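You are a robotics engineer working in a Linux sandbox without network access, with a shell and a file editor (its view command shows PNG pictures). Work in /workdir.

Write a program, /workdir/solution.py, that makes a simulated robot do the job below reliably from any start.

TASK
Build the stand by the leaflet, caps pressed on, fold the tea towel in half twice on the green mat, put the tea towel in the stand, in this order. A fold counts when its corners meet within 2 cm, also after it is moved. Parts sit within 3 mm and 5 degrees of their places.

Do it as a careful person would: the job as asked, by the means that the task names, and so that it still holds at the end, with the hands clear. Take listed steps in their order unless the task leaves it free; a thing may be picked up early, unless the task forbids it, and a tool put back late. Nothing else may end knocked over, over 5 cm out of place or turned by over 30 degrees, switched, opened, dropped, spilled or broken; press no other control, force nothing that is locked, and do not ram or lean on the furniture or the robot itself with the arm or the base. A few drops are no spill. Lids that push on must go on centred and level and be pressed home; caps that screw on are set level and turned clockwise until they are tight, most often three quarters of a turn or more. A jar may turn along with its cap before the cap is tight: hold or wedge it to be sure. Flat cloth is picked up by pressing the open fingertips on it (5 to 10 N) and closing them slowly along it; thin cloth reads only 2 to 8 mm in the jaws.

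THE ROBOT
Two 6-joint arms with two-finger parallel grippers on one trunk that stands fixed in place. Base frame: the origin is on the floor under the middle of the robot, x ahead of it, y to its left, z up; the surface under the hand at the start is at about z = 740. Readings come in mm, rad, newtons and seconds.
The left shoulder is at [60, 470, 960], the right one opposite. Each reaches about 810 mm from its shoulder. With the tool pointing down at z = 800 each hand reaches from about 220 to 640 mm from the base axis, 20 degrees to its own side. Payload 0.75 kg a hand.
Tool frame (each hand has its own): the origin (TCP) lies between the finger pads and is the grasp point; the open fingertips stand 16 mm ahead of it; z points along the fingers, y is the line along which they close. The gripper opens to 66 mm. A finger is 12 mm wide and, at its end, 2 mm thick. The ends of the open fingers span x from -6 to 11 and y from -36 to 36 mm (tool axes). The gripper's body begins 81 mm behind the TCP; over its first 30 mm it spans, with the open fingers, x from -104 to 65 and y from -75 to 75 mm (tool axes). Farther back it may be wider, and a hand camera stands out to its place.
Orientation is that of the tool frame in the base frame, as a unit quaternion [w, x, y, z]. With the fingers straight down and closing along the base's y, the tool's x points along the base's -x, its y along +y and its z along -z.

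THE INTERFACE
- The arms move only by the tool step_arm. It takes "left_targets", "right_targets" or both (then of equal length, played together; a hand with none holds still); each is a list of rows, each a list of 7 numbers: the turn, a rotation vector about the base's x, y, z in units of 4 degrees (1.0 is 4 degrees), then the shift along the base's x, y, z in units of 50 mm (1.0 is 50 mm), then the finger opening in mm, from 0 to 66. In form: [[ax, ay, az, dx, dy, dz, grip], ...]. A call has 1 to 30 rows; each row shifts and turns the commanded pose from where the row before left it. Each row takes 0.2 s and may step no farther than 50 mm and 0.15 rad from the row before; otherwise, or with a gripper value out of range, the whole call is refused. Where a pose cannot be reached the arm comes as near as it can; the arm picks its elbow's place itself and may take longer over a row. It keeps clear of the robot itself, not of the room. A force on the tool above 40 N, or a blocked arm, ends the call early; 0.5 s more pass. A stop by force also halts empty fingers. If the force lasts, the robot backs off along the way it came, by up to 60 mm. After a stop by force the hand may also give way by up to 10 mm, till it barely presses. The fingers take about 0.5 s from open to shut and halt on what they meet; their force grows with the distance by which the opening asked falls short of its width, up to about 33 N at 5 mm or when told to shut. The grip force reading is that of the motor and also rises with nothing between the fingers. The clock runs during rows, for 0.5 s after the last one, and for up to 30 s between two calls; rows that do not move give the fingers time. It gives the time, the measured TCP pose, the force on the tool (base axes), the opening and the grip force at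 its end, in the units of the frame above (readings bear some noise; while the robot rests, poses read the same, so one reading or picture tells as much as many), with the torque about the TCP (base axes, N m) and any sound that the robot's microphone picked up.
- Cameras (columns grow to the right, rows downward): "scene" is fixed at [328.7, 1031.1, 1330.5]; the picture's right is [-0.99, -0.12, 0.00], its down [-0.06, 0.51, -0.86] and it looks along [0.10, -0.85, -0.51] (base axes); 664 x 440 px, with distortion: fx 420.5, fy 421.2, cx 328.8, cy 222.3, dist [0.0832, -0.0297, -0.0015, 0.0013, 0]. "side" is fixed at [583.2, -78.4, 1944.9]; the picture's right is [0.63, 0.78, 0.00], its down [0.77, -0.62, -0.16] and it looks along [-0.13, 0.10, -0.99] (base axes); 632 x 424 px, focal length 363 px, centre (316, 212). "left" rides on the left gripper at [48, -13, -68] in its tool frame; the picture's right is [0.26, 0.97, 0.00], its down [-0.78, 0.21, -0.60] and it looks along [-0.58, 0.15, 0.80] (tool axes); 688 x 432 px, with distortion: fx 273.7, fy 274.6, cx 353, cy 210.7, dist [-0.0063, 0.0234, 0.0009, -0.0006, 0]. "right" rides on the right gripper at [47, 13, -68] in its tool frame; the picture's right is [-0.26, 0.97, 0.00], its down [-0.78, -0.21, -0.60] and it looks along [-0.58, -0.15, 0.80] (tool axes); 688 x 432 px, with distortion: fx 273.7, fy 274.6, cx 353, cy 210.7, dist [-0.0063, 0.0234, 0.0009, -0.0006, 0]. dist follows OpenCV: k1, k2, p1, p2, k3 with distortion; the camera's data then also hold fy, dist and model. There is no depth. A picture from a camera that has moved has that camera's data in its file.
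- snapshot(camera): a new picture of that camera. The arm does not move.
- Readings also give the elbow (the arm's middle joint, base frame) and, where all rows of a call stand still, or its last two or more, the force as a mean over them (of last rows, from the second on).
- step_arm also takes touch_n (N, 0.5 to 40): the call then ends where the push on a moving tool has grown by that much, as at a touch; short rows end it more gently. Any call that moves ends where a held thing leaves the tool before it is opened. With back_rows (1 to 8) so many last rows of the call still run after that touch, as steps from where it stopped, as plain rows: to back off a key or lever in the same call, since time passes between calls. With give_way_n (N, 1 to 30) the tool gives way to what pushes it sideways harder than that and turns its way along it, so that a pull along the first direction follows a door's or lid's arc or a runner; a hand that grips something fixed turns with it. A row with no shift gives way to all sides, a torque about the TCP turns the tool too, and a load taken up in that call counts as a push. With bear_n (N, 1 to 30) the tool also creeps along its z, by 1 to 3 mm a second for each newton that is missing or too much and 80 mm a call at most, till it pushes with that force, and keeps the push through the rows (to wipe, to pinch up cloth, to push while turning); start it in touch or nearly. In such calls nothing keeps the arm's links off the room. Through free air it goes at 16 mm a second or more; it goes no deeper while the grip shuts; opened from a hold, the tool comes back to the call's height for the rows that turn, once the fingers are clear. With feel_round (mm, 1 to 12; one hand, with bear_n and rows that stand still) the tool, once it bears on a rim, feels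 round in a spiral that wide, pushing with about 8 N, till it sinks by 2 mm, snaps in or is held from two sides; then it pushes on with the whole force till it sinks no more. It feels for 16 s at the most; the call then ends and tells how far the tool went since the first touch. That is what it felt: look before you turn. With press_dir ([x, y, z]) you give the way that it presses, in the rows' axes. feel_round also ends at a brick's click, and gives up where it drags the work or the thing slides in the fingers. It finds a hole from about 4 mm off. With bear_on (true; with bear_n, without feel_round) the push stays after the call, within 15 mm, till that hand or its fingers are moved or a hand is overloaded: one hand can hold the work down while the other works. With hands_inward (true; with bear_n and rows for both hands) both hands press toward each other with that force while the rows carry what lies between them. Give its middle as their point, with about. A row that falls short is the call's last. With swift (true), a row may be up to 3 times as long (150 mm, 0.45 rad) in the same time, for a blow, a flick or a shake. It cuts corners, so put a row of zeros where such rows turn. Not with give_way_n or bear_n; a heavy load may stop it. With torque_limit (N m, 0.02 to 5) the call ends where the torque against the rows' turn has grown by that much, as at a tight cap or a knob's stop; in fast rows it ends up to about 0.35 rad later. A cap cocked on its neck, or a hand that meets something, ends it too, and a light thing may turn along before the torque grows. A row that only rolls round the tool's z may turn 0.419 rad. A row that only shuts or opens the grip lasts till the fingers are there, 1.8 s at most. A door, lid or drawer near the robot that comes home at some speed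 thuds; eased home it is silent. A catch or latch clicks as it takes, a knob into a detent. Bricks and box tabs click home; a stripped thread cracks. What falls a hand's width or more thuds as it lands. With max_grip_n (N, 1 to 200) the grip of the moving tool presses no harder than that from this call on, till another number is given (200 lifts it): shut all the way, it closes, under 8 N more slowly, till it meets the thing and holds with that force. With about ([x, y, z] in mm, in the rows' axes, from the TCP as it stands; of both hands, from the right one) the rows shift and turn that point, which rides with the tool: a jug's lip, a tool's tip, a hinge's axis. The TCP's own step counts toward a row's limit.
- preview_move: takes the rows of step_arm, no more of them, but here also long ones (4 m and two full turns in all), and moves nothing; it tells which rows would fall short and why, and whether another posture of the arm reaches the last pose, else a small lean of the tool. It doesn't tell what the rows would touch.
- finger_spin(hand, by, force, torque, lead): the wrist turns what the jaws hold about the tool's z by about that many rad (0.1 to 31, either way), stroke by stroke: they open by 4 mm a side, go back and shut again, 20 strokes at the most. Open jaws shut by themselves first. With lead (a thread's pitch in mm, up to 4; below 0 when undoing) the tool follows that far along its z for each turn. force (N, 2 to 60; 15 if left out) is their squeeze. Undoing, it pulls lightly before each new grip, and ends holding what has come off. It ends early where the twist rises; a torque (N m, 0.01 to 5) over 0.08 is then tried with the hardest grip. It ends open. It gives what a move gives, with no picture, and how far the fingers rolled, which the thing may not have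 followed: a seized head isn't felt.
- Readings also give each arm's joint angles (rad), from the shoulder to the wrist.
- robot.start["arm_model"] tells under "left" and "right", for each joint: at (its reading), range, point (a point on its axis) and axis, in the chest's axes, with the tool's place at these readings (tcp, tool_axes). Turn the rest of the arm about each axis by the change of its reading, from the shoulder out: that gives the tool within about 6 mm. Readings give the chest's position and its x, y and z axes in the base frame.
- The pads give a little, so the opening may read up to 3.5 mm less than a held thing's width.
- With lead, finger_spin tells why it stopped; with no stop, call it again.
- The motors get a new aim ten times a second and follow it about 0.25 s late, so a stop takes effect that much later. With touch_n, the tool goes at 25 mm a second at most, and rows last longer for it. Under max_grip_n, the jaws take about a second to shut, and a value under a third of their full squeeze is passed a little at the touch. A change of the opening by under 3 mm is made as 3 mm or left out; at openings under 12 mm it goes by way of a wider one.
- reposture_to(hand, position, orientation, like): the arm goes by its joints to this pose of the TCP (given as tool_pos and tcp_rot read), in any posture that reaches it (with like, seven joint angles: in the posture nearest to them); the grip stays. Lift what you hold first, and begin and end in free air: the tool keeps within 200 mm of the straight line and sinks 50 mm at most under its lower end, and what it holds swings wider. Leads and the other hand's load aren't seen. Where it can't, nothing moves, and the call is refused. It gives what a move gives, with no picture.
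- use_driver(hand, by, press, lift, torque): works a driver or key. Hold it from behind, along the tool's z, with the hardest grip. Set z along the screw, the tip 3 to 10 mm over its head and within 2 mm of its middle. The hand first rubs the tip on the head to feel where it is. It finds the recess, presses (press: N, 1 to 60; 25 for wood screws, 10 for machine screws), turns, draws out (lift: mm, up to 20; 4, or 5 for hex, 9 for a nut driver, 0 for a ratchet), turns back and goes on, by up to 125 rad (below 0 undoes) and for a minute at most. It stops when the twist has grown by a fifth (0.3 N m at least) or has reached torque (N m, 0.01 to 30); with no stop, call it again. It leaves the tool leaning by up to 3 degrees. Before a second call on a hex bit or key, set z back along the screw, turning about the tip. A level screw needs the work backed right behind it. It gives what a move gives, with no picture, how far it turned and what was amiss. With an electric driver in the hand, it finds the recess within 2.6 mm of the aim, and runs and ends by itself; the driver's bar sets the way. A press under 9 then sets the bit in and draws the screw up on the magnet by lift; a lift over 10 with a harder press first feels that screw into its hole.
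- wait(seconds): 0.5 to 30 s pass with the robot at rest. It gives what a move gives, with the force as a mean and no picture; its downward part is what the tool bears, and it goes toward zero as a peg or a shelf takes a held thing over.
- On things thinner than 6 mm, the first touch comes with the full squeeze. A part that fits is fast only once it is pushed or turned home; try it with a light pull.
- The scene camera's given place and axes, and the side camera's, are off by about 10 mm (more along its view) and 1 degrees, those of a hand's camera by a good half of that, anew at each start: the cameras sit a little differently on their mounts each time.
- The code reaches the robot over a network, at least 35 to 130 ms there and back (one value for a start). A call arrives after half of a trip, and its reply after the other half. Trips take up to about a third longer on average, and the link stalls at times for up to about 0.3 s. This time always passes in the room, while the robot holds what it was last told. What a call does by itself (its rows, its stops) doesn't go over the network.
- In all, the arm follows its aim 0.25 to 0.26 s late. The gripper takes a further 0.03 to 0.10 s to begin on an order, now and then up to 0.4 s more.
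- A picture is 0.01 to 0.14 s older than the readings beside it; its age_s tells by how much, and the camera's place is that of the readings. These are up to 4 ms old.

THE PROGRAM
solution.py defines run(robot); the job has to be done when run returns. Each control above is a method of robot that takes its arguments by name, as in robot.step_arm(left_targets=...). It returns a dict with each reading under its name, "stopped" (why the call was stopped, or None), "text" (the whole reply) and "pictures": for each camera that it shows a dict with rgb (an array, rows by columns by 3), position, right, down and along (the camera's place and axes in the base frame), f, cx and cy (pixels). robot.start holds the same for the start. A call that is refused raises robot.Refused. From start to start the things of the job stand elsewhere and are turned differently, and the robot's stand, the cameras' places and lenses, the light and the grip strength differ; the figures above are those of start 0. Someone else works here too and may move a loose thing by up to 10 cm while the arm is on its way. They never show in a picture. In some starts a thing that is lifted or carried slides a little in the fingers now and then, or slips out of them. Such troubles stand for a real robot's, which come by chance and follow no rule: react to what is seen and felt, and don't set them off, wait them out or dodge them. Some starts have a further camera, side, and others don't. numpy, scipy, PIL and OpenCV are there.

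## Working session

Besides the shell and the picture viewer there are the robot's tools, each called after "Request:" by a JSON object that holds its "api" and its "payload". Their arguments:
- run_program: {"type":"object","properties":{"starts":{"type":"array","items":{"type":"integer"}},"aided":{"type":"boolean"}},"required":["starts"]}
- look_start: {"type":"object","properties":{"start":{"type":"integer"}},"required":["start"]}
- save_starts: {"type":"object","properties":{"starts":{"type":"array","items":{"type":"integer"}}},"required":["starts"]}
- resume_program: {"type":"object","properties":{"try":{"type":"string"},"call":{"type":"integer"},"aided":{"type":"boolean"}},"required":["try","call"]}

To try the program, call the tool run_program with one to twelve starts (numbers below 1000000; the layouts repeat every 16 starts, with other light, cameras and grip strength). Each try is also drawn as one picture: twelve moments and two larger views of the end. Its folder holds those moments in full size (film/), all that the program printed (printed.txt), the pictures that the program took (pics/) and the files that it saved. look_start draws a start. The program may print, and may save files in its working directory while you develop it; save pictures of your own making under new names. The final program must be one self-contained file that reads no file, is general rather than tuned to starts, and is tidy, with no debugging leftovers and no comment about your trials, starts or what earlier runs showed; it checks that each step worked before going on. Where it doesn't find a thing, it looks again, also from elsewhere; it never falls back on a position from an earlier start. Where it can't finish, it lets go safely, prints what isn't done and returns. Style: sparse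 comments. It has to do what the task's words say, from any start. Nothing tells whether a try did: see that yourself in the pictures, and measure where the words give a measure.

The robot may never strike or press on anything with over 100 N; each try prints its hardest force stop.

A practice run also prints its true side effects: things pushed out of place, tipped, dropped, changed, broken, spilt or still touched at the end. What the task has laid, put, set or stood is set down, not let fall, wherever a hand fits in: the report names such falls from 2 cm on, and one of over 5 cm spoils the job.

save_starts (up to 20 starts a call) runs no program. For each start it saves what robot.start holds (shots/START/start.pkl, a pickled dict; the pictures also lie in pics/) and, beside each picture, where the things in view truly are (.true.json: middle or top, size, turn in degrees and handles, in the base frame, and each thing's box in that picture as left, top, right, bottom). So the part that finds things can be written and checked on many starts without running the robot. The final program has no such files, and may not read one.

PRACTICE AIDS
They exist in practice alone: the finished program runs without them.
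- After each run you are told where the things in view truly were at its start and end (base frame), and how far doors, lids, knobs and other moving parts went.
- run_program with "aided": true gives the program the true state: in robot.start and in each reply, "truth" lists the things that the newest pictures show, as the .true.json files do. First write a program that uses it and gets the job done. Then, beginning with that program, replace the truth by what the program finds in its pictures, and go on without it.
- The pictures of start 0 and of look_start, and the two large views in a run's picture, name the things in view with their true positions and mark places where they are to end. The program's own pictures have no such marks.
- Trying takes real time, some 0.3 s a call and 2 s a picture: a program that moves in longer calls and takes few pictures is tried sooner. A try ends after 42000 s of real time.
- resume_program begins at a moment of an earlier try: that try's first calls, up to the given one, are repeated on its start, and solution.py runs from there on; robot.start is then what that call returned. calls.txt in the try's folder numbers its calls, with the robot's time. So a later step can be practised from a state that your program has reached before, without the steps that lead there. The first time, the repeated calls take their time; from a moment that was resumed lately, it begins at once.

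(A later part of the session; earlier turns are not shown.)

Request:
{"api": "run_program", "payload": {"starts": [208,209,211,212,213,214,215,216,217,218,220,221], "aided": true}}

```text
start 208: the program ran to its end; ended at 1787 s after 1105 calls; force stops 0; side effects: none; picture: runs/138_start208/film.png
truly, at the start (base frame, mm): stand middle [499.0, -344.0, 779.0], turned -98.0 degrees; long slat middle [328.0, 432.0, 754.0], turned -87.0 degrees; long slat middle [371.0, 435.0, 754.0], turned -87.0 degrees; long slat middle [414.0, 437.0, 754.0], turned -87.0 degrees; long slat middle [457.0, 440.0, 754.0], turned -87.0 degrees; short slat middle [497.0, 482.0, 754.0], turned -87.0 degrees; short slat middle [540.0, 484.0, 754.0], turned -87.0 degrees; short slat middle [583.0, 486.0, 754.0], turned -87.0 degrees; short slat middle [628.0, 520.0, 754.0], turned 86.0 degrees; price board middle [499.0, -344.0, 778.0], turned -98.0 degrees; dowel cap middle [514.0, 295.0, 758.0], turned -160.0 degrees; dowel cap middle [628.0, 310.0, 758.0], turned -46.0 degrees; tea towel middle [433.0, 32.0, 741.0], its own corners [[327.0, 261.0, 741.0], [262.0, -134.0, 733.0], [532.0, -190.0, 741.0], [599.0, 205.0, 741.0]], 100% lying open; green mat top [485.0, 30.0, 740.0], turned -90.0 degrees; stand top [499.0, -344.0, 752.0], turned -98.0 degrees; slat board middle [478.0, 441.0, 744.0], turned -87.0 degrees
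truly, at the end (base frame, mm): stand middle [492.0, -344.0, 779.0], turned -96.0 degrees; long slat middle [480.0, -444.0, 757.0], turned 174.0 degrees; long slat middle [501.0, -245.0, 757.0], turned 174.0 degrees; long slat middle [480.0, -444.0, 779.0], turned 174.0 degrees; long slat middle [501.0, -245.0, 779.0], turned 174.0 degrees; short slat middle [621.0, -358.0, 768.0], turned -96.0 degrees; short slat middle [361.0, -332.0, 768.0], turned -96.0 degrees; short slat middle [620.0, -358.0, 790.0], turned -96.0 degrees; short slat middle [361.0, -331.0, 790.0], turned 84.0 degrees; price board middle [621.0, -358.0, 822.0], turned -96.0 degrees; dowel cap middle [373.0, -232.0, 806.0], turned 137.0 degrees; dowel cap middle [352.0, -430.0, 806.0], turned -127.0 degrees; tea towel middle [519.0, -349.0, 758.0], its own corners [[444.0, -278.0, 753.0], [415.0, -273.0, 757.0], [411.0, -283.0, 753.0], [461.0, -280.0, 755.0]], 28% lying open; green mat top [485.0, 30.0, 740.0], turned -90.0 degrees; stand top [492.0, -344.0, 752.0], turned -96.0 degrees; slat board middle [478.0, 441.0, 744.0], turned -87.0 degrees

start 209: the program ran to its end; ended at 2013 s after 1186 calls; force stops 0; side effects: none; picture: runs/138_start209/film.png
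truly, at the start (base frame, mm): stand middle [416.0, -447.0, 779.0], turned -88.0 degrees; long slat middle [296.0, 313.0, 755.0], turned -88.0 degrees; long slat middle [339.0, 315.0, 755.0], turned -88.0 degrees; long slat middle [381.0, 316.0, 755.0], turned -88.0 degrees; long slat middle [424.0, 317.0, 755.0], turned -88.0 degrees; short slat middle [466.0, 358.0, 755.0], turned -88.0 degrees; short slat middle [746.0, 321.0, 745.0], turned 77.0 degrees; short slat middle [554.0, 219.0, 755.0], turned -89.0 degrees; short slat middle [638.0, 433.0, 745.0], turned -80.0 degrees; price board middle [416.0, -447.0, 778.0], turned -88.0 degrees; dowel cap middle [470.0, 206.0, 759.0], turned -132.0 degrees; dowel cap middle [596.0, 246.0, 759.0], turned -10.0 degrees; tea towel middle [420.0, -58.0, 741.0], its own corners [[224.0, 102.0, 741.0], [339.0, -283.0, 741.0], [607.0, -213.0, 741.0], [492.0, 171.0, 740.0]], 100% lying open; green mat top [435.0, -70.0, 740.0], turned -90.0 degrees; stand top [416.0, -447.0, 752.0], turned -88.0 degrees; slat board middle [446.0, 317.0, 745.0], turned -88.0 degrees
truly, at the end (base frame, mm): stand middle [398.0, -444.0, 779.0], turned -85.0 degrees; long slat middle [407.0, -544.0, 757.0], turned -175.0 degrees; long slat middle [391.0, -344.0, 757.0], turned -175.0 degrees; long slat middle [407.0, -544.0, 779.0], turned -175.0 degrees; long slat middle [390.0, -344.0, 779.0], turned -175.0 degrees; short slat middle [527.0, -434.0, 768.0], turned -85.0 degrees; short slat middle [268.0, -454.0, 790.0], turned 95.0 degrees; short slat middle [268.0, -454.0, 768.0], turned -85.0 degrees; short slat middle [528.0, -433.0, 790.0], turned -85.0 degrees; price board middle [528.0, -433.0, 822.0], turned -85.0 degrees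; dowel cap middle [277.0, -555.0, 806.0], turned 124.0 degrees; dowel cap middle [260.0, -355.0, 806.0], turned -73.0 degrees; tea towel middle [406.0, -444.0, 758.0], its own corners [[301.0, -386.0, 753.0], [313.0, -384.0, 760.0], [306.0, -384.0, 756.0], [315.0, -391.0, 755.0]], 26% lying open; green mat top [435.0, -70.0, 740.0], turned -90.0 degrees; stand top [398.0, -444.0, 752.0], turned -85.0 degrees; slat board middle [444.0, 316.0, 744.0], turned -89.0 degrees

start 211: the program ran to its end; ended at 2015 s after 1236 calls; force stops 0; side effects: none; picture: runs/138_start211/film.png
truly, at the start (base frame, mm): stand middle [405.0, -316.0, 779.0], turned -94.0 degrees; long slat middle [285.0, 445.0, 754.0], turned -90.0 degrees; long slat middle [328.0, 445.0, 754.0], turned -90.0 degrees; long slat middle [371.0, 445.0, 754.0], turned -90.0 degrees; long slat middle [413.0, 445.0, 754.0], turned -90.0 degrees; short slat middle [456.0, 485.0, 754.0], turned -90.0 degrees; short slat middle [499.0, 485.0, 754.0], turned -90.0 degrees; short slat middle [542.0, 485.0, 754.0], turned -90.0 degrees; short slat middle [621.0, 513.0, 751.0], turned -103.0 degrees; price board middle [405.0, -316.0, 778.0], turned -94.0 degrees; dowel cap middle [459.0, 288.0, 758.0], turned 162.0 degrees; dowel cap middle [674.0, 352.0, 749.0], turned -136.0 degrees; tea towel middle [377.0, 69.0, 740.0], its own corners [[295.0, 304.0, 760.0], [210.0, -77.0, 705.0], [453.0, -162.0, 741.0], [559.0, 224.0, 741.0]], 100% lying open; green mat top [435.0, 30.0, 740.0], turned -90.0 degrees; stand top [405.0, -316.0, 752.0], turned -94.0 degrees; slat board middle [435.0, 445.0, 744.0], turned -90.0 degrees
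truly, at the end (base frame, mm): stand middle [392.0, -318.0, 779.0], turned -88.0 degrees; long slat middle [396.0, -418.0, 757.0], turned -178.0 degrees; long slat middle [390.0, -218.0, 757.0], turned -178.0 degrees; long slat middle [396.0, -418.0, 779.0], turned -178.0 degrees; long slat middle [389.0, -218.0, 779.0], turned -178.0 degrees; short slat middle [522.0, -314.0, 768.0], turned -88.0 degrees; short slat middle [263.0, -322.0, 768.0], turned -88.0 degrees; short slat middle [523.0, -315.0, 790.0], turned -88.0 degrees; short slat middle [261.0, -322.0, 790.0], turned 92.0 degrees; price board middle [523.0, -315.0, 822.0], turned -88.0 degrees; dowel cap middle [265.0, -422.0, 806.0], turned 97.0 degrees; dowel cap middle [259.0, -222.0, 806.0], turned 163.0 degrees; tea towel middle [398.0, -322.0, 760.0], its own corners [[299.0, -250.0, 753.0], [312.0, -258.0, 762.0], [309.0, -261.0, 757.0], [314.0, -252.0, 755.0]], 23% lying open; green mat top [435.0, 30.0, 740.0], turned -90.0 degrees; stand top [392.0, -318.0, 752.0], turned -88.0 degrees; slat board middle [435.0, 445.0, 744.0], turned -90.0 degrees

start 212: the program ran to its end; ended at 1608 s after 976 calls; force stops 0; side effects: none; picture: runs/138_start212/film.png
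truly, at the start (base frame, mm): stand middle [430.0, -313.0, 779.0], turned -94.0 degrees; long slat middle [283.0, 462.0, 754.0], turned -87.0 degrees; long slat middle [326.0, 464.0, 754.0], turned -87.0 degrees; long slat middle [368.0, 467.0, 754.0], turned -87.0 degrees; long slat middle [411.0, 469.0, 754.0], turned -87.0 degrees; short slat middle [452.0, 511.0, 754.0], turned -87.0 degrees; short slat middle [494.0, 514.0, 754.0], turned -87.0 degrees; short slat middle [537.0, 516.0, 754.0], turned -87.0 degrees; short slat middle [580.0, 518.0, 754.0], turned -87.0 degrees; price board middle [430.0, -313.0, 778.0], turned -94.0 degrees; dowel cap middle [518.0, 356.0, 758.0], turned 86.0 degrees; dowel cap middle [741.0, 383.0, 749.0], turned -113.0 degrees; tea towel middle [420.0, 69.0, 741.0], its own corners [[259.0, 263.0, 741.0], [296.0, -135.0, 741.0], [572.0, -121.0, 741.0], [535.0, 279.0, 741.0]], 100% lying open; green mat top [435.0, 30.0, 740.0], turned -90.0 degrees; stand top [430.0, -313.0, 752.0], turned -94.0 degrees
truly, at the end (base frame, mm): stand middle [426.0, -314.0, 779.0], turned -94.0 degrees; long slat middle [419.0, -414.0, 757.0], turned 176.0 degrees; long slat middle [433.0, -214.0, 757.0], turned 176.0 degrees; long slat middle [419.0, -413.0, 779.0], turned 176.0 degrees; long slat middle [432.0, -214.0, 779.0], turned 176.0 degrees; short slat middle [555.0, -323.0, 768.0], turned -94.0 degrees; short slat middle [296.0, -305.0, 768.0], turned -94.0 degrees; short slat middle [555.0, -324.0, 790.0], turned -94.0 degrees; short slat middle [296.0, -305.0, 790.0], turned -94.0 degrees; price board middle [555.0, -324.0, 822.0], turned -94.0 degrees; dowel cap middle [289.0, -405.0, 806.0], turned 2.0 degrees; dowel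 cap middle [303.0, -205.0, 806.0], turned 180.0 degrees; tea towel middle [434.0, -319.0, 758.0], its own corners [[345.0, -245.0, 753.0], [354.0, -247.0, 764.0], [347.0, -245.0, 758.0], [353.0, -244.0, 755.0]], 26% lying open; green mat top [435.0, 30.0, 740.0], turned -90.0 degrees; stand top [426.0, -314.0, 752.0], turned -94.0 degrees; slat board middle [433.0, 470.0, 744.0], turned -87.0 degrees

start 213: the program ran to its end; ended at 1930 s after 1126 calls; force stops 0; side effects: none; picture: runs/138_start213/film.png
truly, at the start (base frame, mm): stand middle [500.0, -488.0, 779.0], turned -97.0 degrees; long slat middle [338.0, 315.0, 754.0], turned -89.0 degrees; long slat middle [380.0, 316.0, 754.0], turned -89.0 degrees; long slat middle [423.0, 316.0, 754.0], turned -89.0 degrees; long slat middle [466.0, 317.0, 754.0], turned -89.0 degrees; short slat middle [508.0, 357.0, 754.0], turned -89.0 degrees; short slat middle [551.0, 358.0, 754.0], turned -89.0 degrees; short slat middle [594.0, 358.0, 754.0], turned -89.0 degrees; short slat middle [723.0, 323.0, 751.0], turned 159.0 degrees; price board middle [500.0, -488.0, 778.0], turned -97.0 degrees; dowel cap middle [534.0, 193.0, 758.0], turned -89.0 degrees; dowel cap middle [708.0, 175.0, 749.0], turned 138.0 degrees; tea towel middle [446.0, -78.0, 741.0], its own corners [[371.0, 161.0, 753.0], [257.0, -220.0, 727.0], [516.0, -311.0, 741.0], [633.0, 72.0, 741.0]], 100% lying open; green mat top [485.0, -120.0, 740.0], turned -90.0 degrees; stand top [500.0, -488.0, 752.0], turned -97.0 degrees; slat board middle [488.0, 317.0, 744.0], turned -89.0 degrees
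truly, at the end (base frame, mm): stand middle [479.0, -481.0, 779.0], turned -93.0 degrees; long slat middle [473.0, -580.0, 757.0], turned 177.0 degrees; long slat middle [485.0, -381.0, 757.0], turned 177.0 degrees; long slat middle [473.0, -581.0, 779.0], turned 177.0 degrees; long slat middle [486.0, -381.0, 779.0], turned 176.0 degrees; short slat middle [608.0, -489.0, 768.0], turned -94.0 degrees; short slat middle [349.0, -472.0, 768.0], turned -93.0 degrees; short slat middle [609.0, -488.0, 790.0], turned -93.0 degrees; short slat middle [349.0, -472.0, 790.0], turned 87.0 degrees; price board middle [609.0, -489.0, 822.0], turned -93.0 degrees; dowel cap middle [343.0, -573.0, 806.0], turned 175.0 degrees; dowel cap middle [355.0, -373.0, 806.0], turned 88.0 degrees; tea towel middle [493.0, -478.0, 758.0], its own corners [[399.0, -412.0, 753.0], [405.0, -407.0, 761.0], [399.0, -406.0, 757.0], [409.0, -419.0, 755.0]], 26% lying open; green mat top [485.0, -120.0, 740.0], turned -90.0 degrees; stand top [479.0, -481.0, 752.0], turned -93.0 degrees; slat board middle [488.0, 317.0, 744.0], turned -89.0 degrees

start 214: the program ran to its end; ended at 1908 s after 1145 calls; force stops 0; side effects: none; picture: runs/138_start214/film.png
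truly, at the start (base frame, mm): stand middle [431.0, -323.0, 779.0], turned -76.0 degrees; long slat middle [296.0, 457.0, 754.0], turned -89.0 degrees; long slat middle [339.0, 457.0, 754.0], turned -89.0 degrees; long slat middle [382.0, 378.0, 754.0], turned 90.0 degrees; long slat middle [424.0, 459.0, 754.0], turned -89.0 degrees; short slat middle [466.0, 499.0, 754.0], turned -89.0 degrees; short slat middle [512.0, 545.0, 754.0], turned 90.0 degrees; short slat middle [552.0, 500.0, 754.0], turned -89.0 degrees; short slat middle [673.0, 525.0, 745.0], turned 80.0 degrees; price board middle [431.0, -323.0, 778.0], turned -76.0 degrees; dowel cap middle [503.0, 283.0, 751.0], turned 13.0 degrees; dowel cap middle [605.0, 349.0, 758.0], turned -93.0 degrees; tea towel middle [361.0, 25.0, 740.0], its own corners [[247.0, 251.0, 741.0], [213.0, -147.0, 708.0], [467.0, -194.0, 741.0], [520.0, 204.0, 741.0]], 100% lying open; green mat top [435.0, 30.0, 740.0], turned -90.0 degrees; stand top [431.0, -323.0, 752.0], turned -76.0 degrees; slat board middle [446.0, 459.0, 744.0], turned -89.0 degrees
truly, at the end (base frame, mm): stand middle [406.0, -322.0, 779.0], turned -74.0 degrees; long slat middle [433.0, -418.0, 757.0], turned -164.0 degrees; long slat middle [380.0, -225.0, 757.0], turned -165.0 degrees; long slat middle [433.0, -417.0, 779.0], turned 15.0 degrees; long slat middle [380.0, -225.0, 779.0], turned -164.0 degrees; short slat middle [532.0, -288.0, 768.0], turned -75.0 degrees; short slat middle [281.0, -357.0, 768.0], turned 105.0 degrees; short slat middle [532.0, -287.0, 790.0], turned -75.0 degrees; short slat middle [280.0, -356.0, 790.0], turned -74.0 degrees; price board middle [532.0, -288.0, 822.0], turned -75.0 degrees; dowel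 cap middle [307.0, -453.0, 806.0], turned 16.0 degrees; dowel cap middle [254.0, -260.0, 806.0], turned -149.0 degrees; tea towel middle [413.0, -320.0, 758.0], its own corners [[300.0, -286.0, 753.0], [309.0, -282.0, 763.0], [304.0, -287.0, 757.0], [312.0, -285.0, 755.0]], 26% lying open; green mat top [435.0, 30.0, 740.0], turned -90.0 degrees; stand top [406.0, -322.0, 752.0], turned -74.0 degrees; slat board middle [446.0, 459.0, 744.0], turned -89.0 degrees

start 215: the program ran to its end; ended at 1479 s after 831 calls; force stops 0; side effects: none; picture: runs/138_start215/film.png
truly, at the start (base frame, mm): stand middle [449.0, -460.0, 779.0], turned -70.0 degrees; long slat middle [282.0, 308.0, 754.0], turned -89.0 degrees; long slat middle [325.0, 309.0, 754.0], turned -89.0 degrees; long slat middle [368.0, 309.0, 754.0], turned -89.0 degrees; long slat middle [411.0, 310.0, 754.0], turned -89.0 degrees; short slat middle [453.0, 350.0, 754.0], turned -89.0 degrees; short slat middle [496.0, 351.0, 754.0], turned -89.0 degrees; short slat middle [539.0, 351.0, 754.0], turned -89.0 degrees; short slat middle [745.0, 324.0, 745.0], turned -96.0 degrees; price board middle [449.0, -460.0, 778.0], turned -70.0 degrees; dowel cap middle [508.0, 181.0, 758.0], turned -2.0 degrees; dowel cap middle [688.0, 157.0, 749.0], turned 123.0 degrees; tea towel middle [411.0, -118.0, 741.0], its own corners [[320.0, 117.0, 741.0], [229.0, -273.0, 741.0], [496.0, -346.0, 741.0], [588.0, 44.0, 741.0]], 100% lying open; green mat top [435.0, -120.0, 740.0], turned -90.0 degrees; stand top [449.0, -460.0, 752.0], turned -70.0 degrees; slat board middle [432.0, 310.0, 744.0], turned -89.0 degrees
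truly, at the end (base frame, mm): stand middle [449.0, -461.0, 779.0], turned -69.0 degrees; long slat middle [485.0, -554.0, 757.0], turned -159.0 degrees; long slat middle [389.0, -322.0, 751.0], turned -162.0 degrees; long slat middle [413.0, -368.0, 757.0], turned -159.0 degrees; long slat middle [486.0, -554.0, 779.0], turned -159.0 degrees; short slat middle [569.0, -414.0, 768.0], turned 111.0 degrees; short slat middle [326.0, -507.0, 768.0], turned 111.0 degrees; short slat middle [539.0, 351.0, 754.0], turned -89.0 degrees; short slat middle [745.0, 324.0, 745.0], turned -96.0 degrees; price board middle [514.0, -638.0, 766.0], turned 20.0 degrees; dowel cap middle [508.0, 181.0, 758.0], turned -2.0 degrees; dowel cap middle [688.0, 157.0, 749.0], turned 123.0 degrees; tea towel middle [448.0, -78.0, 741.0], its own corners [[303.0, 129.0, 741.0], [312.0, -272.0, 741.0], [585.0, -279.0, 741.0], [579.0, 118.0, 741.0]], 100% lying open; green mat top [435.0, -120.0, 740.0], turned -90.0 degrees; stand top [449.0, -461.0, 752.0], turned -69.0 degrees; slat board middle [432.0, 310.0, 744.0], turned -89.0 degrees
Stopped at part 6 of the stand: a long slat is not where it was. Not done: part 6 of the stand, part 7 of the stand, part 8 of the stand, part 9 of the stand, cap 1, cap 2, the first fold, the second fold, smoothing the hem, matching the corners, putting the towel in the stand, laying the towel flat, matching the corners again.

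start 216: the program ran to its end; ended at 2114 s after 1212 calls; force stops 0; side effects: none; picture: runs/138_start216/film.png
truly, at the start (base frame, mm): stand middle [429.0, -386.0, 779.0], turned -69.0 degrees; long slat middle [285.0, 395.0, 754.0], turned -90.0 degrees; long slat middle [328.0, 395.0, 754.0], turned -90.0 degrees; long slat middle [731.0, 380.0, 745.0], turned 57.0 degrees; long slat middle [413.0, 395.0, 754.0], turned -90.0 degrees; short slat middle [456.0, 435.0, 754.0], turned -90.0 degrees; short slat middle [500.0, 463.0, 754.0], turned -95.0 degrees; short slat middle [542.0, 435.0, 754.0], turned -90.0 degrees; short slat middle [585.0, 435.0, 754.0], turned -90.0 degrees; price board middle [429.0, -386.0, 778.0], turned -69.0 degrees; dowel cap middle [480.0, 270.0, 758.0], turned -90.0 degrees; dowel cap middle [523.0, 274.0, 758.0], turned 10.0 degrees; tea towel middle [408.0, -51.0, 741.0], its own corners [[208.0, 103.0, 737.0], [332.0, -279.0, 741.0], [599.0, -202.0, 741.0], [474.0, 179.0, 741.0]], 100% lying open; green mat top [435.0, -20.0, 740.0], turned -90.0 degrees; stand top [429.0, -386.0, 752.0], turned -69.0 degrees; slat board middle [435.0, 395.0, 744.0], turned -90.0 degrees
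truly, at the end (base frame, mm): stand middle [416.0, -388.0, 779.0], turned -80.0 degrees; long slat middle [437.0, -488.0, 786.0], turned -169.0 degrees; long slat middle [451.0, -529.0, 790.0], turned -149.0 degrees; long slat middle [280.0, -5.0, 745.0], turned -90.0 degrees; long slat middle [440.0, -505.0, 799.0], turned -161.0 degrees; short slat middle [456.0, 435.0, 754.0], turned -90.0 degrees; short slat middle [500.0, 463.0, 754.0], turned -95.0 degrees; short slat middle [542.0, 435.0, 754.0], turned -90.0 degrees; short slat middle [585.0, 435.0, 754.0], turned -90.0 degrees; price board middle [493.0, -564.0, 766.0], turned -160.0 degrees; dowel cap middle [480.0, 270.0, 758.0], turned -90.0 degrees; dowel cap middle [523.0, 274.0, 758.0], turned 10.0 degrees; tea towel middle [447.0, -1.0, 741.0], its own corners [[300.0, 200.0, 741.0], [313.0, -200.0, 741.0], [588.0, -193.0, 741.0], [572.0, 201.0, 741.0]], 100% lying open; green mat top [435.0, -20.0, 740.0], turned -90.0 degrees; stand top [416.0, -388.0, 752.0], turned -80.0 degrees; slat board middle [435.0, 395.0, 744.0], turned -90.0 degrees
Stopped at part 1 of the stand: a long slat does not go on its dowels. Not done: part 1 of the stand, part 2 of the stand, part 3 of the stand, part 4 of the stand, part 5 of the stand, part 6 of the stand, part 7 of the stand, part 8 of the stand, part 9 of the stand, cap 1, cap 2, the first fold, the second fold, smoothing the hem, matching the corners, putting the towel in the stand, laying the towel flat, matching the corners again.

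start 217: the program ran to its end; ended at 1895 s after 1102 calls; force stops 0; side effects: none; picture: runs/138_start217/film.png
truly, at the start (base frame, mm): stand middle [501.0, -383.0, 779.0], turned -77.0 degrees; long slat middle [338.0, 394.0, 754.0], turned -93.0 degrees; long slat middle [381.0, 392.0, 754.0], turned -93.0 degrees; long slat middle [423.0, 390.0, 754.0], turned -93.0 degrees; long slat middle [466.0, 388.0, 754.0], turned -93.0 degrees; short slat middle [511.0, 426.0, 754.0], turned -93.0 degrees; short slat middle [754.0, 363.0, 745.0], turned 103.0 degrees; short slat middle [596.0, 421.0, 754.0], turned -93.0 degrees; short slat middle [639.0, 419.0, 754.0], turned -93.0 degrees; price board middle [501.0, -383.0, 778.0], turned -77.0 degrees; dowel cap middle [548.0, 357.0, 758.0], turned 177.0 degrees; dowel cap middle [642.0, 241.0, 758.0], turned -170.0 degrees; tea towel middle [525.0, -4.0, 741.0], its own corners [[364.0, 190.0, 741.0], [401.0, -208.0, 741.0], [677.0, -194.0, 741.0], [640.0, 206.0, 741.0]], 100% lying open; green mat top [485.0, -20.0, 740.0], turned -90.0 degrees; stand top [501.0, -383.0, 752.0], turned -77.0 degrees
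truly, at the end (base frame, mm): stand middle [479.0, -384.0, 779.0], turned -74.0 degrees; long slat middle [507.0, -480.0, 757.0], turned -164.0 degrees; long slat middle [452.0, -289.0, 757.0], turned -164.0 degrees; long slat middle [507.0, -481.0, 779.0], turned -164.0 degrees; long slat middle [452.0, -288.0, 779.0], turned -164.0 degrees; short slat middle [604.0, -348.0, 768.0], turned -74.0 degrees; short slat middle [354.0, -420.0, 790.0], turned 106.0 degrees; short slat middle [354.0, -420.0, 768.0], turned -74.0 degrees; short slat middle [605.0, -348.0, 790.0], turned -74.0 degrees; price board middle [605.0, -347.0, 822.0], turned -74.0 degrees; dowel cap middle [327.0, -324.0, 806.0], turned 110.0 degrees; dowel cap middle [382.0, -516.0, 806.0], turned 92.0 degrees; tea towel middle [490.0, -378.0, 758.0], its own corners [[376.0, -340.0, 753.0], [387.0, -345.0, 764.0], [382.0, -343.0, 756.0], [387.0, -345.0, 755.0]], 26% lying open; green mat top [485.0, -20.0, 740.0], turned -90.0 degrees; stand top [479.0, -384.0, 752.0], turned -74.0 degrees; slat board middle [488.0, 387.0, 744.0], turned -93.0 degrees

start 218: the program ran to its end; ended at 1927 s after 1200 calls; force stops 1, the hardest at 43 N; side effects: none; picture: runs/138_start218/film.png
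truly, at the start (base frame, mm): stand middle [441.0, -409.0, 779.0], turned -89.0 degrees; long slat middle [285.0, 395.0, 754.0], turned -90.0 degrees; long slat middle [328.0, 395.0, 754.0], turned -90.0 degrees; long slat middle [370.0, 395.0, 754.0], turned -90.0 degrees; long slat middle [413.0, 395.0, 754.0], turned -90.0 degrees; short slat middle [456.0, 435.0, 754.0], turned -90.0 degrees; short slat middle [499.0, 435.0, 754.0], turned -90.0 degrees; short slat middle [630.0, 238.0, 753.0], turned -7.0 degrees; short slat middle [728.0, 476.0, 745.0], turned -80.0 degrees; price board middle [441.0, -409.0, 778.0], turned -89.0 degrees; dowel cap middle [480.0, 270.0, 758.0], turned -90.0 degrees; dowel cap middle [655.0, 334.0, 749.0], turned 128.0 degrees; tea towel middle [415.0, -22.0, 741.0], its own corners [[251.0, 170.0, 741.0], [294.0, -228.0, 741.0], [570.0, -210.0, 741.0], [527.0, 190.0, 741.0]], 100% lying open; green mat top [435.0, -20.0, 740.0], turned -90.0 degrees; stand top [441.0, -409.0, 752.0], turned -89.0 degrees
truly, at the end (base frame, mm): stand middle [404.0, -419.0, 779.0], turned -82.0 degrees; long slat middle [418.0, -518.0, 757.0], turned -172.0 degrees; long slat middle [390.0, -320.0, 757.0], turned -172.0 degrees; long slat middle [418.0, -518.0, 779.0], turned -172.0 degrees; long slat middle [390.0, -320.0, 779.0], turned -172.0 degrees; short slat middle [532.0, -400.0, 768.0], turned -82.0 degrees; short slat middle [275.0, -438.0, 768.0], turned -82.0 degrees; short slat middle [534.0, -401.0, 790.0], turned -82.0 degrees; short slat middle [275.0, -437.0, 790.0], turned -82.0 degrees; price board middle [534.0, -401.0, 822.0], turned -82.0 degrees; dowel cap middle [290.0, -536.0, 806.0], turned -173.0 degrees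; dowel cap middle [261.0, -338.0, 806.0], turned 62.0 degrees; tea towel middle [414.0, -415.0, 758.0], its own corners [[312.0, -366.0, 753.0], [320.0, -361.0, 763.0], [312.0, -360.0, 756.0], [316.0, -363.0, 755.0]], 26% lying open; green mat top [435.0, -20.0, 740.0], turned -90.0 degrees; stand top [404.0, -419.0, 752.0], turned -82.0 degrees; slat board middle [435.0, 395.0, 744.0], turned -90.0 degrees

start 220: the program ran to its end; ended at 1613 s after 965 calls; force stops 0; side effects: none; picture: runs/138_start220/film.png
truly, at the start (base frame, mm): stand middle [481.0, -457.0, 779.0], turned -79.0 degrees; long slat middle [315.0, 302.0, 745.0], turned 96.0 degrees; long slat middle [391.0, 348.0, 754.0], turned -82.0 degrees; long slat middle [434.0, 354.0, 754.0], turned -82.0 degrees; long slat middle [476.0, 360.0, 754.0], turned -82.0 degrees; short slat middle [513.0, 406.0, 754.0], turned -82.0 degrees; short slat middle [555.0, 412.0, 754.0], turned -82.0 degrees; short slat middle [597.0, 418.0, 754.0], turned -82.0 degrees; short slat middle [680.0, 393.0, 751.0], turned -69.0 degrees; price board middle [481.0, -457.0, 778.0], turned -79.0 degrees; dowel cap middle [575.0, 238.0, 758.0], turned -51.0 degrees; dowel cap middle [651.0, 239.0, 758.0], turned 46.0 degrees; tea towel middle [481.0, -37.0, 741.0], its own corners [[408.0, 201.0, 757.0], [288.0, -178.0, 741.0], [550.0, -270.0, 741.0], [668.0, 111.0, 741.0]], 100% lying open; green mat top [485.0, -70.0, 740.0], turned -90.0 degrees; stand top [481.0, -457.0, 752.0], turned -79.0 degrees; slat board middle [497.0, 363.0, 744.0], turned -82.0 degrees
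truly, at the end (base frame, mm): stand middle [475.0, -458.0, 779.0], turned -78.0 degrees; long slat middle [496.0, -556.0, 757.0], turned 12.0 degrees; long slat middle [455.0, -361.0, 757.0], turned -168.0 degrees; long slat middle [495.0, -557.0, 779.0], turned -168.0 degrees; long slat middle [456.0, -361.0, 779.0], turned -168.0 degrees; short slat middle [602.0, -433.0, 768.0], turned -78.0 degrees; short slat middle [348.0, -485.0, 768.0], turned -78.0 degrees; short slat middle [602.0, -433.0, 790.0], turned -78.0 degrees; short slat middle [348.0, -486.0, 790.0], turned -78.0 degrees; price board middle [603.0, -433.0, 822.0], turned -78.0 degrees; dowel cap middle [368.0, -583.0, 806.0], turned -161.0 degrees; dowel cap middle [327.0, -387.0, 806.0], turned -11.0 degrees; tea towel middle [492.0, -462.0, 759.0], its own corners [[384.0, -413.0, 753.0], [390.0, -433.0, 763.0], [384.0, -413.0, 756.0], [391.0, -420.0, 755.0]], 26% lying open; green mat top [485.0, -70.0, 740.0], turned -90.0 degrees; stand top [475.0, -458.0, 752.0], turned -78.0 degrees; slat board middle [497.0, 363.0, 744.0], turned -82.0 degrees

start 221: the program ran to its end; ended at 2150 s after 1247 calls; force stops 0; side effects: none; picture: runs/138_start221/film.png
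truly, at the start (base frame, mm): stand middle [410.0, -343.0, 779.0], turned -89.0 degrees; long slat middle [281.0, 477.0, 754.0], turned -93.0 degrees; long slat middle [324.0, 475.0, 754.0], turned -93.0 degrees; long slat middle [367.0, 472.0, 754.0], turned -93.0 degrees; long slat middle [409.0, 470.0, 754.0], turned -93.0 degrees; short slat middle [746.0, 437.0, 745.0], turned 68.0 degrees; short slat middle [497.0, 506.0, 754.0], turned -93.0 degrees; short slat middle [539.0, 504.0, 754.0], turned -93.0 degrees; short slat middle [582.0, 502.0, 754.0], turned -93.0 degrees; price board middle [410.0, -343.0, 778.0], turned -89.0 degrees; dowel cap middle [452.0, 323.0, 758.0], turned -36.0 degrees; dowel cap middle [568.0, 324.0, 758.0], turned 119.0 degrees; tea towel middle [412.0, -16.0, 741.0], its own corners [[233.0, 162.0, 741.0], [308.0, -231.0, 742.0], [582.0, -190.0, 741.0], [507.0, 205.0, 741.0]], 100% lying open; green mat top [435.0, 30.0, 740.0], turned -90.0 degrees; stand top [410.0, -343.0, 752.0], turned -89.0 degrees; slat board middle [431.0, 469.0, 744.0], turned -93.0 degrees
truly, at the end (base frame, mm): stand middle [401.0, -342.0, 779.0], turned -88.0 degrees; long slat middle [405.0, -442.0, 757.0], turned -178.0 degrees; long slat middle [399.0, -241.0, 757.0], turned -178.0 degrees; long slat middle [406.0, -441.0, 779.0], turned -178.0 degrees; long slat middle [399.0, -241.0, 779.0], turned -178.0 degrees; short slat middle [271.0, -346.0, 790.0], turned -88.0 degrees; short slat middle [531.0, -337.0, 768.0], turned -88.0 degrees; short slat middle [271.0, -346.0, 768.0], turned -88.0 degrees; short slat middle [531.0, -337.0, 790.0], turned -88.0 degrees; price board middle [532.0, -337.0, 822.0], turned -88.0 degrees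; dowel cap middle [275.0, -446.0, 806.0], turned -116.0 degrees; dowel cap middle [268.0, -246.0, 806.0], turned 68.0 degrees; tea towel middle [416.0, -340.0, 759.0], its own corners [[316.0, -288.0, 753.0], [318.0, -277.0, 757.0], [315.0, -277.0, 754.0], [333.0, -293.0, 755.0]], 26% lying open; green mat top [435.0, 30.0, 740.0], turned -90.0 degrees; stand top [401.0, -342.0, 752.0], turned -88.0 degrees; slat board middle [431.0, 469.0, 744.0], turned -93.0 degrees
```

```bash
cd /workdir/dev; python3 t80.py 138; ./lg.sh "TROUBLE|SLID" 138 | grep -v "STOP" | cut -c1-190
```

```text
208 |jog   6 s   2 -18   2 e  -1  48  36 w 53 |steer  35 s   2 -20  -3 e  -2  46  34 w 53 |in  62 s   0  -5   5 e -18  29  10 w 47 |slid  82 s  -1 -10   1 e -17  31  11 w 49 |rej  82 s   0 -10   1 e -17  32  29 w 50
209 |jog   2 s   4  12   7 e  -5  -2  -7 w 13 |steer  40 s   3  11   8 e  -6  -3  -9 w 15 |in  76 s  -5   3   1 e -15  -9 -20 w 22 |slid  90 s  -5   2   2 e -14  -9 -18 w 20 |rej  92 s  -5   2   2 e -14  -5 -12 w 15
211 |jog   0 s   1   2  -6 e  -8   1  -5 w 10 |steer  40 s  -1   1  -6 e  -9   1  -6 w 11 |in  74 s  -2 -11  -9 e -18 -16 -32 w 34 |slid  88 s  -1 -10  -9 e -17 -15 -30 w 33 |rej  92 s  -3 -11  -8 e -15 -10 -13 w 18
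212 |jog   2 s  12  19  16 e  -5   3  -5 w 20 |steer  36 s  10  17  14 e  -5   3  -7 w 18 |in  74 s   0  -0  -4 e -11  -6 -26 w 28 |slid  84 s   0  -1  -4 e -11  -6 -28 w 29 |rej  84 s   2   0  -1 e  -8  -2  -9 w 14
213 |jog   2 s   5  15   7 e  -3   1  -2 w 15 |steer  38 s   5  13   8 e  -4   2  -5 w 14 |in  64 s  -6   6   4 e -12  -5 -17 w 20 |slid  84 s  -7   5   4 e -12  -4 -17 w 19 |rej  88 s  -7   6   5 e -10   0  -6 w 17
214 |jog   4 s   4   5   4 e  -7   2  -6 w 12 |steer  49 s   3   4   5 e  -8   0 -10 w 15 |in  92 s  -3   1   3 e -17  -9 -28 w 29 |slid 102 s  -3   0   3 e -17  -8 -28 w 30 |rej 106 s  -2  -2   1 e -12  -4 -10 w 14
217 |jog   2 s   2   5  -2 e  -2  -0  -7 w 12 |steer  45 s   1   4  -2 e  -4  -1  -9 w 14 |in  88 s  -8  -3  -7 e  -8  -6 -18 w 23 |slid 104 s  -8  -4  -9 e  -8  -6 -18 w 23 |rej 106 s  -8  -5  -8 e  -9  -5  -9 w 16
218 |jog  -2 s   4  11   5 e  -5  -2  -8 w 13 |steer  43 s   4  10   5 e  -5  -3  -9 w 14 |in  84 s   2   6   4 e -11  -8 -26 w 28 |slid  94 s   2   5   4 e -10  -8 -26 w 28 |rej  96 s   3   6   4 e  -4  -1  -8 w 14
220 |jog   6 s  -0   2 -12 e  -2   3  -1 w 22 |steer  44 s   1   3 -12 e  -1   3  -1 w 22 |in  84 s  -7  -2 -20 e  -6  -1 -11 w 28 |slid 100 s  -7  -2 -21 e  -7  -2 -13 w 29 |rej 100 s  -8   0 -21 e  -6  -0  -2 w 23
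221 |jog   2 s   2   9  -4 e  -8   5   6 w 16 |steer  35 s   1   8  -4 e  -8   6   4 w 15 |in  74 s  -5  11  11 e -18  -1 -12 w 23 |slid  90 s  -6  10   9 e -17   1 -10 w 24 |rej  92 s  -6  11  11 e -17   1  -2 w 24
[[  2.7   7.1   2.7  -5.    1.6  -4.8   0.    0.    0.    0.    0.    0. ]
 [  2.6   5.9   1.4  -4.9   1.6  -6.4  -0.5  -1.5   0.1  -0.5  -0.2  -2. ]
 [ -3.6   0.2   2.  -13.3  -6.2 -19.3  -7.   -5.8  -3.4  -8.4  -7.1 -16. ]
 [ -3.8  -0.5   1.7 -12.9  -6.2 -18.2  -0.2  -0.6  -0.3   0.5   0.4   0.1]
 [ -4.    0.1   1.1 -11.   -1.3  -8.8   0.2   0.5   0.2   1.3   4.1  14.2]]
== 138_start208
SLID
TROUBLE 619 a cap is not where it was | add_cap set_cap upright_cap measure_cap
== 138_start209
== 138_start211
TROUBLE 187 the right hand missed a long slat | add take_to_mount take
TROUBLE 446 a move was stopped: stopped in row 8 (left hand): the held thing left the tool; the commanded pose is now the measured one | add pass_slat hand_over lay_on_swap put travel move m
TROUBLE 627 a move was stopped: stopped in row 5 (right hand): the held thing left the tool; the commanded pose is now the measured one | add mount check_stand look travel move move_together
TROUBLE 1034 the right hand missed the towel | stow take_closed_corner
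TROUBLE 1070 the right hand missed the towel | stow take_closed_corner
TROUBLE 1105 the right hand missed the towel | stow take_closed_corner
TROUBLE 1140 the right hand missed the towel | stow take_closed_corner
== 138_start212
== 138_start213
SLID
SLID
== 138_start214
TROUBLE 325 a move was stopped: stopped in row 8 (left hand): the held thing left the tool; the commanded pose is now the measured one | add pass_slat hand_over lay_on_swap put travel move m
TROUBLE 538 a move was stopped: stopped in row 5 (right hand): the held thing left the tool; the commanded pose is now the measured one | add mount check_stand look travel move move_together
== 138_start215
TROUBLE 223 the hand was stopped above the stand | add mount home_in
SLID
TROUBLE 496 a long slat is not where it was | add pass_slat measure
TROUBLE 563 a long slat is not where it was | add pass_slat measure
TROUBLE 629 a long slat is not where it was | add pass_slat measure
TROUBLE 695 a long slat is not where it was | add pass_slat measure
TROUBLE 761 a long slat is not where it was | add pass_slat measure
TROUBLE 828 a long slat is not where it was | add pass_slat measure
== 138_start216
SLID
TROUBLE 199 a move was stopped: stopped in row 8 (right hand): the held thing left the tool; the commanded pose is now the measured one | add lay_on_swap put travel move move_together
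SLID
SLID
TROUBLE 435 a long slat sticks on its dowels | add mount
TROUBLE 538 a long slat sticks on its dowels | add mount
TROUBLE 712 a long slat sticks on its dowels | add mount
TROUBLE 797 a move was stopped: stopped in row 8 (left hand): the held thing left the tool; the commanded pose is now the measured one | add pass_slat hand_over lay_on_swap put travel move m
SLID
SLID
SLID
SLID
SLID
SLID
SLID
TROUBLE 1208 a long slat does not go on its dowels | add
== 138_start217
TROUBLE 207 the right hand missed a long slat | add take_to_mount take
SLID
TROUBLE 571 a short slat is not where it was | add pass_slat measure
== 138_start218
TROUBLE 649 a cap is not home | add_cap
TROUBLE 737 a cap or its dowel is not where it was | add_cap set_cap over_dowel
TROUBLE 791 no cap was found | add_cap set_cap pass_cap
== 138_start220
TROUBLE 211 the right hand missed a long slat | add take_to_mount take
== 138_start221
TROUBLE 154 a move was stopped: stopped in row 6 (left hand): the held thing left the tool; the commanded pose is now the measured one | add pass_slat hand_over lay_on_swap put travel move m
TROUBLE 215 a move was stopped: stopped in row 7 (right hand): the held thing left the tool; the commanded pose is now the measured one | add mount check_stand look travel move move_together
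SLID
```

```bash
cd /workdir; f() { grep -v -E "settle|shot|      home|PEEK|pivot" runs/138_start$1/log.txt | awk "/$2/{p=1} p{print} /$3/{if(p)exit}" | cut -c1-210; }; f 215 "CHECKPOINT part 1" "CHECKPOINT part 2"; grep -B12 "TROUBLE 223" runs/138_start215/log.txt | grep home; echo; f 215 "TROUBLE 496" "TROUBLE 563"
```

```text
CHECKPOINT part 1 of the stand 192 t 339.0
BAR long slat [321.58 309.26 748.25] 90.69 0.99 3
TAKE left long slat 17.0 [ 0.59  2.05 19.17] [-0.  0.]
BAR long slat [269.27 -32.4  740.27] -89.89 0.99 1
TAKE right long slat 17.0 [-0.01 -1.24 19.58] [-0.  0.]
HELD [-0.01  0.07 19.65] 0.32 [-0.1  -0.01] 0.94929415
   check 0.90757364 [0.71 0.14 0.01]
   STOP stopped in row 5 (right hand): the held thing left the tool; the commanded pose is now the measured one []
TROUBLE 223 the hand was stopped above the stand | add mount home_in
SLATS l(407,310,747)0.98 l(364,309,747)0.98 s(491,351,747)0.96 s(449,350,747)0.96 s(534,351,747)0.95 s(741,324,737)0.88 l(383,-319,740)0.56 [505.28 182.39 757.   679.47 157.53 757.  ]
   tipped [ 416.8  -325.49  757.55] [0.5  0.05]
BAR tipped long slat [ 416.8  -325.49  757.55] -156.41 0.14 1
   tipped [ 418.16 -326.5   765.28] [0.5  0.05]
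BAR tipped long slat [ 418.16 -326.5   765.28] -156.33 0.15 1
   tipped [ 210.54 -334.25  677.12] [  0.12 -25.15]
BAR tipped long slat [ 210.54 -334.25  677.12] -159.74 -0.0 1
   tipped [ 218.64 -362.49  670.12] [  0.12 -27.94]
BAR tipped long slat [ 218.64 -362.49  670.12] -150.47 -0.0 1
   tipped [618.01 -34.61 784.79] [0.7  0.08]
BAR tipped long slat [618.01 -34.61 784.79] -94.44 0.24 1
   tipped [659.22   7.32 745.4 ] [0.59 0.08]
BAR tipped long slat [659.22   7.32 745.4 ] -94.18 0.24 1
   tipped [715.88 282.15 742.92] [0.42 0.04]
BAR tipped long slat [715.88 282.15 742.92] 82.95 0.13 1
   tipped [716.82 283.28 743.03] [0.38 0.07]
BAR tipped long slat [716.82 283.28 743.03] 82.18 0.21 1
   tipped [371.87 105.35 680.39] [0.06 0.04]
BAR tipped long slat [371.87 105.35 680.39] -178.86 0.0 1
   tipped [371.62 112.82 673.05] [0.06 0.05]
BAR tipped long slat [371.62 112.82 673.05] -179.06 0.0 1
BAR long slat [364.31 309.8  747.79] 90.66 0.99 2
TAKE left long slat 17.0 [-0.89  1.85 18.43] [-0.  0.]
BAR long slat [273.79 -29.47 740.17] -89.64 0.99 1
TAKE right long slat 17.0 [-1.5  -2.43 20.18] [-0.  0.]
HELD [-1.5   0.06 20.21] 0.28 [-0.2  -0.01] 0.9662975
   check 0.9087119 [-0.01 -0.19  0.01]
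SLID
STAND [ 445.09 -461.32  751.43] 20.78 0.8668884 moved [-0.6   0.12  0.25] [-0.02  0.03  0.09]
BAR long slat [275.14 -36.93 739.73] 89.92 0.99 1
TAKE right long slat 17.0 [-2.87 -1.17 19.32] [-0.  0.]
HELD [-2.87  0.07 19.34] 0.29 [-0.52 -0.01] 0.971936
   check 0.9129232 [ 0.57 -0.01  0.01]
PECK long slat 0 [-0.13 -2.54] -2.15 [-0.21  0.03 -0.21 -0.81] [-1.46  0.79 -1.46 -0.18] [-0.6  0.   1.1]
PECK long slat 0 [-7.7  -7.46] -2.74 [-0.21  0.03 -0.21 -0.81] [-1.85  1.34 -1.85  0.48] [0.  0.1 1.3]
SEAT [-0.61  0.25] [-1.7 -0.8  6.9] [-0.49  0.74 -0.18]
STAND [ 444.39 -461.3   751.34] 20.97 0.8516885 moved [-1.22  0.28 -0.11] [ 0.02 -0.02  0.29]
BUILT 2 1.0 0.86 call 361
CHECKPOINT part 2 of the stand 361 t 642.3
      home [2.24 0.72 0.54 0.11] [1 1 1 0 1 0]
      home [ 0.68 -0.88  3.14 -0.12] [1 1 1 0 1 0]
TROUBLE 223 the hand was stopped above the stand | add mount home_in

TROUBLE 496 a long slat is not where it was | add pass_slat measure
SLATS s(534,351,746)0.94 s(740,323,737)0.92 l(383,-323,734)0.65 [505.34 181.93 757.   679.62 157.22 757.  ]
   tipped [ 413.21 -322.57  755.02] [0.56 0.05]
BAR tipped long slat [ 413.21 -322.57  755.02] -156.73 0.14 1
   tipped [ 415.97 -316.17  756.49] [0.54 0.06]
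BAR tipped long slat [ 415.97 -316.17  756.49] -158.4 0.17 1
   tipped [646.34   1.45 756.17] [0.57 0.07]
BAR tipped long slat [646.34   1.45 756.17] -93.81 0.22 1
   tipped [662.2   16.55 741.4 ] [0.62 0.08]
BAR tipped long slat [662.2   16.55 741.4 ] -94.01 0.25 1
   tipped [714.12 284.85 746.53] [0.36 0.09]
BAR tipped long slat [714.12 284.85 746.53] 83.08 0.26 1
   tipped [683.57 315.76 778.98] [0.56 0.05]
BAR tipped long slat [683.57 315.76 778.98] 79.66 0.14 1
   tipped [ 613.5  -181.33  782.2 ] [0.03 0.04]
BAR tipped long slat [ 613.5  -181.33  782.2 ] 87.66 0.08 1
   tipped [ 636.78 -145.89  742.36] [0.03 0.04]
BAR tipped long slat [ 636.78 -145.89  742.36] 85.16 0.1 1
   tipped [ 625.75 -154.51  680.09] [-213.36  -73.83]
BAR tipped long slat [ 625.75 -154.51  680.09] 3.45 -0.0 1
   tipped [ 613.92 -154.84  626.64] [-189.55    0.05]
BAR tipped long slat [ 613.92 -154.84  626.64] -1.63 -0.0 1
BAR long slat [ 383.83 -323.21  734.42] 18.27 0.0 0
BAR long slat [ 383.83 -323.21  734.42] 18.27 0.0 0
BAR long slat [ 383.83 -323.21  734.42] 18.27 0.0 0
TROUBLE 563 a long slat is not where it was | add pass_slat measure
```

```bash
cd /workdir; f() { grep -v -E "settle|shot|      home|PEEK|pivot|tipped|HELD|check " runs/138_start$1/log.txt | awk "/$2/{p=1} p{print} /$3/{if(p)exit}" | cut -c1-170; }; f 216 "CHECKPOINT making" "TROUBLE 435"
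```

```text
CHECKPOINT making room 157 t 266.8
SLATS l(298,395,750)0.99 l(341,394,750)0.99 l(427,393,750)0.99 s(599,431,749)0.97 s(471,433,749)0.97 s(556,432,750)0.97 s(515,460,749)0.97 l(745,375,741)0.95 [494.9  266.
BAR long slat [298.91 394.41 749.65] -90.59 0.99 2
TAKE left long slat 16.8 [-0.48  2.95 19.14] [-0.  0.]
BAR long slat [287.51  -3.8  741.09] 90.11 0.98 1
TAKE right long slat 16.8 [-2.09 -0.69 19.22] [-0.  0.]
SLID
   STOP stopped in row 8 (right hand): the held thing left the tool; the commanded pose is now the measured one []
TROUBLE 199 a move was stopped: stopped in row 8 (right hand): the held thing left the tool; the commanded pose is now the measured one | add lay_on_swap put travel move 
SLATS s(599,432,749)0.97 s(555,432,749)0.97 l(426,393,750)0.96 l(341,394,749)0.95 l(745,375,739)0.94 s(514,460,749)0.94 s(470,433,749)0.90 l(382,-266,745)0.53 [540.19 273
BAR long slat [288.49  -4.32 741.28] -90.37 0.98 1
TAKE right long slat 16.8 [-0.86 -1.76 19.02] [-0.  0.]
PECK long slat 0 [-0.28  2.78] -2.1 [ 0.26 -0.41  0.26 -0.72] [-1.45 -1.39 -1.44 -0.99] [-1.  -1.  12.1]
STAND [ 437.85 -390.87  749.98] 20.17 0.74982274 moved [ 1.23 -0.31  0.07] [ 0.06 -0.14  0.05]
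BAR long slat [286.68  -9.02 741.54] -89.98 0.98 1
TAKE right long slat 16.8 [-2.9  -1.59 19.53] [-0.  0.]
SLID
STAND [ 437.76 -390.98  750.2 ] 20.19 0.7523959 moved [ 0.75 -0.52  0.2 ] [ 0.04 -0.04  0.08]
BAR long slat [287.14  -7.55 741.26] 89.68 0.98 1
TAKE right long slat 16.8 [-1.73 -1.65 18.78] [-0.  0.]
PECK long slat 1 [-1.19  5.1 ] -1.79 [-0.27 -0.09 -0.26 -1.14] [-0.13  0.59 -0.12 -1.33] [-0.9 -0.1  0.3]
STAND [ 436.88 -391.11  750.15] 19.95 0.7646568 moved [-0.2   0.09 -0.06] [ 0.02 -0.05 -0.22]
BAR long slat [289.29  -9.07 741.63] -89.99 0.98 1
TAKE right long slat 16.8 [-2.52 -0.8  19.41] [-0.  0.]
SLID
STAND [ 436.79 -391.32  750.42] 19.98 0.7971431 moved [ 0.6  -0.48  0.25] [ 0.01 -0.06  0.1 ]
BAR long slat [288.6   -8.39 741.38] 90.31 0.98 1
TAKE right long slat 16.8 [-2.17 -1.17 19.75] [-0.  0.]
PECK long slat 2 [-5.07  4.08] -0.84 [0.22 1.81 0.22 2.15] [-1.17  1.05 -1.15  3.6 ] [-1.   0.2  1.7]
PECK long slat 2 [-15.21  -6.43] -0.8 [0.22 1.81 0.22 2.15] [-0.62  1.95 -0.62  3.04] [0.  0.4 3.2]
   press 6 [ 5.2   1.33 -0.01] [ 0.02 -1.13  0.25] [6.2 1.7 7.8]
   press 10 [5.03 1.33 0.01] [-0.11 -1.04  0.25] [5.8 1.7 9.9]
SEAT [11.4   7.19] [5.8 1.7 9.9] [-5.4  -1.39  9.29]
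TROUBLE 435 a long slat sticks on its dowels | add mount
```

```bash
cd /workdir; grep -h "^cal pairs" runs/138_*/log.txt | cut -c1-130; grep -E "^cal|pivot|HELD|SLID" runs/138_start216/log.txt | head -42 | cut -c1-150 | sed 's/^ *//' | paste -sd'|' | fold -w 220; cd dev; python3 t92.py 138_start215 $(python3 -c "
from lib import *
S=shots('138_start215','bar'); n=[s.n for s in S]
a=[k for k in range(len(n)) if n[k]>224][0]; b=[k for k in range(len(n)) if n[k]>486][0]
print(','.join(map(str,[a,b,b+1,b+2])))")
```

```text
cal pairs 5859 misfit 0.25 [680 674 680 661 680 673 635 660 640 680 640 667 676 669 680 441 661 621]
cal pairs 5414 misfit 0.27 [640 640 657 640 631 650  32 640 631 640 640 640 599 640 640 622 640 606]
cal pairs 5479 misfit 0.21 [661 640 624 635 648 648 602 658 632 648 657 650 655 574 656 305 641 424]
cal pairs 5099 misfit 0.25 [630 625 544 456 640 634 526 588 629 640 616 640 654 594 623  15 626 518]
cal pairs 4487 misfit 0.25 [577 599 613 605 582 586   0 596 445 609 536 517 330 574 552 137 576 540]
cal pairs 5334 misfit 0.21 [640 649 657 611 636 639 530 644 609 656 634 655 626 499 644 111 627 601]
cal pairs 4083 misfit 0.23 [522 565 586 493 529 542  16 563 324 465 450 418  17 561 554 546 474 541]
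cal pairs 5469 misfit 0.29 [640 656 637 640 649 669 104 640 636 638 678 626 613 640 640 618 604 610]
cal pairs 4178 misfit 0.24 [582 590 290 550 595 575  16 568 513 569 526 385 573 539 538   0 536 411]
cal pairs 5855 misfit 0.25 [680 674 680 680 660 677 541 659 625 680 667 665 580 673 674 564 676 655]
cal pairs 5660 misfit 0.24 [668 663 663 660 674 670 381 650 563 661 668 648 652 649 653 522 657 618]
cal pairs 5452 misfit 0.28 [655 660 655 657 640 657  99 640 617 640 640 652 564 640 640 589 640 619]
cal left [-1.16  0.2  -0.46  1.91 -3.55 -0.04 -2.92  5.86 -4.46 -0.18 -0.26 -0.04 -0.02 -0.02  0.1  -0.09]|cal right [ 0.69  0.34 -0.38 -3.51 -1.84 -0.59  6.03  1.26 -3.76  0.27 -0.2  -0.01 -0.02 -0.01 -0.09  0.12]|cal p
airs 5469 misfit 0.29 [640 656 637 640 649 669 104 640 636 638 678 626 613 640 640 618 604 610]|HELD [-2.09  0.96 19.17] 0.55 [0.66 0.01] 0.9788822|pivot 3.56 2.6|SLID|HELD [-0.86  0.74 18.99] 0.35 [ 0.11 -0.  ] 0.846883
9|pivot -1.22 0.02|pivot -2.98 -2.1|HELD [-2.9   0.61 19.55] 0.37 [0.58 0.  ] 0.8687289|pivot -0.37 0.95|SLID|HELD [-1.73  0.99 18.78] 0.5 [0.38 0.  ] 0.9784806|pivot 0.48 -0.32|pivot -1.07 -1.79|HELD [-2.53  1.02 19.39]
 0.72 [0.6  0.01] 0.9780229|pivot -1.35 1.33|SLID|HELD [-2.17  0.52 19.74] 0.25 [0.56 0.  ] 0.8959519|pivot -2.34 0.02|pivot -4.12 -0.84|pivot -0.8 nan|HELD [-1.85  1.02 19.  ] 0.47 [-0.53 -0.  ] 0.97611374|pivot 0.72 -0
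.0|pivot 2.91 4.11|pivot 8.16 8.56|pivot 5.97 7.69|HELD [-2.2   0.32 18.72] 0.43 [0.59 0.  ] 0.5640828|pivot -0.15 -0.11|pivot 1.91 2.75|pivot 7.7 6.86|HELD [-1.3   0.76 20.19] 0.29 [0.2 0. ] 0.8158612|pivot -0.78 -0.1|p
ivot 3.6 2.56|pivot 8.0 7.28|HELD [-0.43  0.94 19.49] 0.46 [ 0.11 -0.  ] 0.89094245|pivot 0.72 -0.32|pivot 4.4 3.88|pivot 7.44 8.24|pivot 4.91 7.87|HELD [-1.37  0.56 19.68] 0.36 [0.64 0.  ] 0.698699|pivot 7.38 7.38
```

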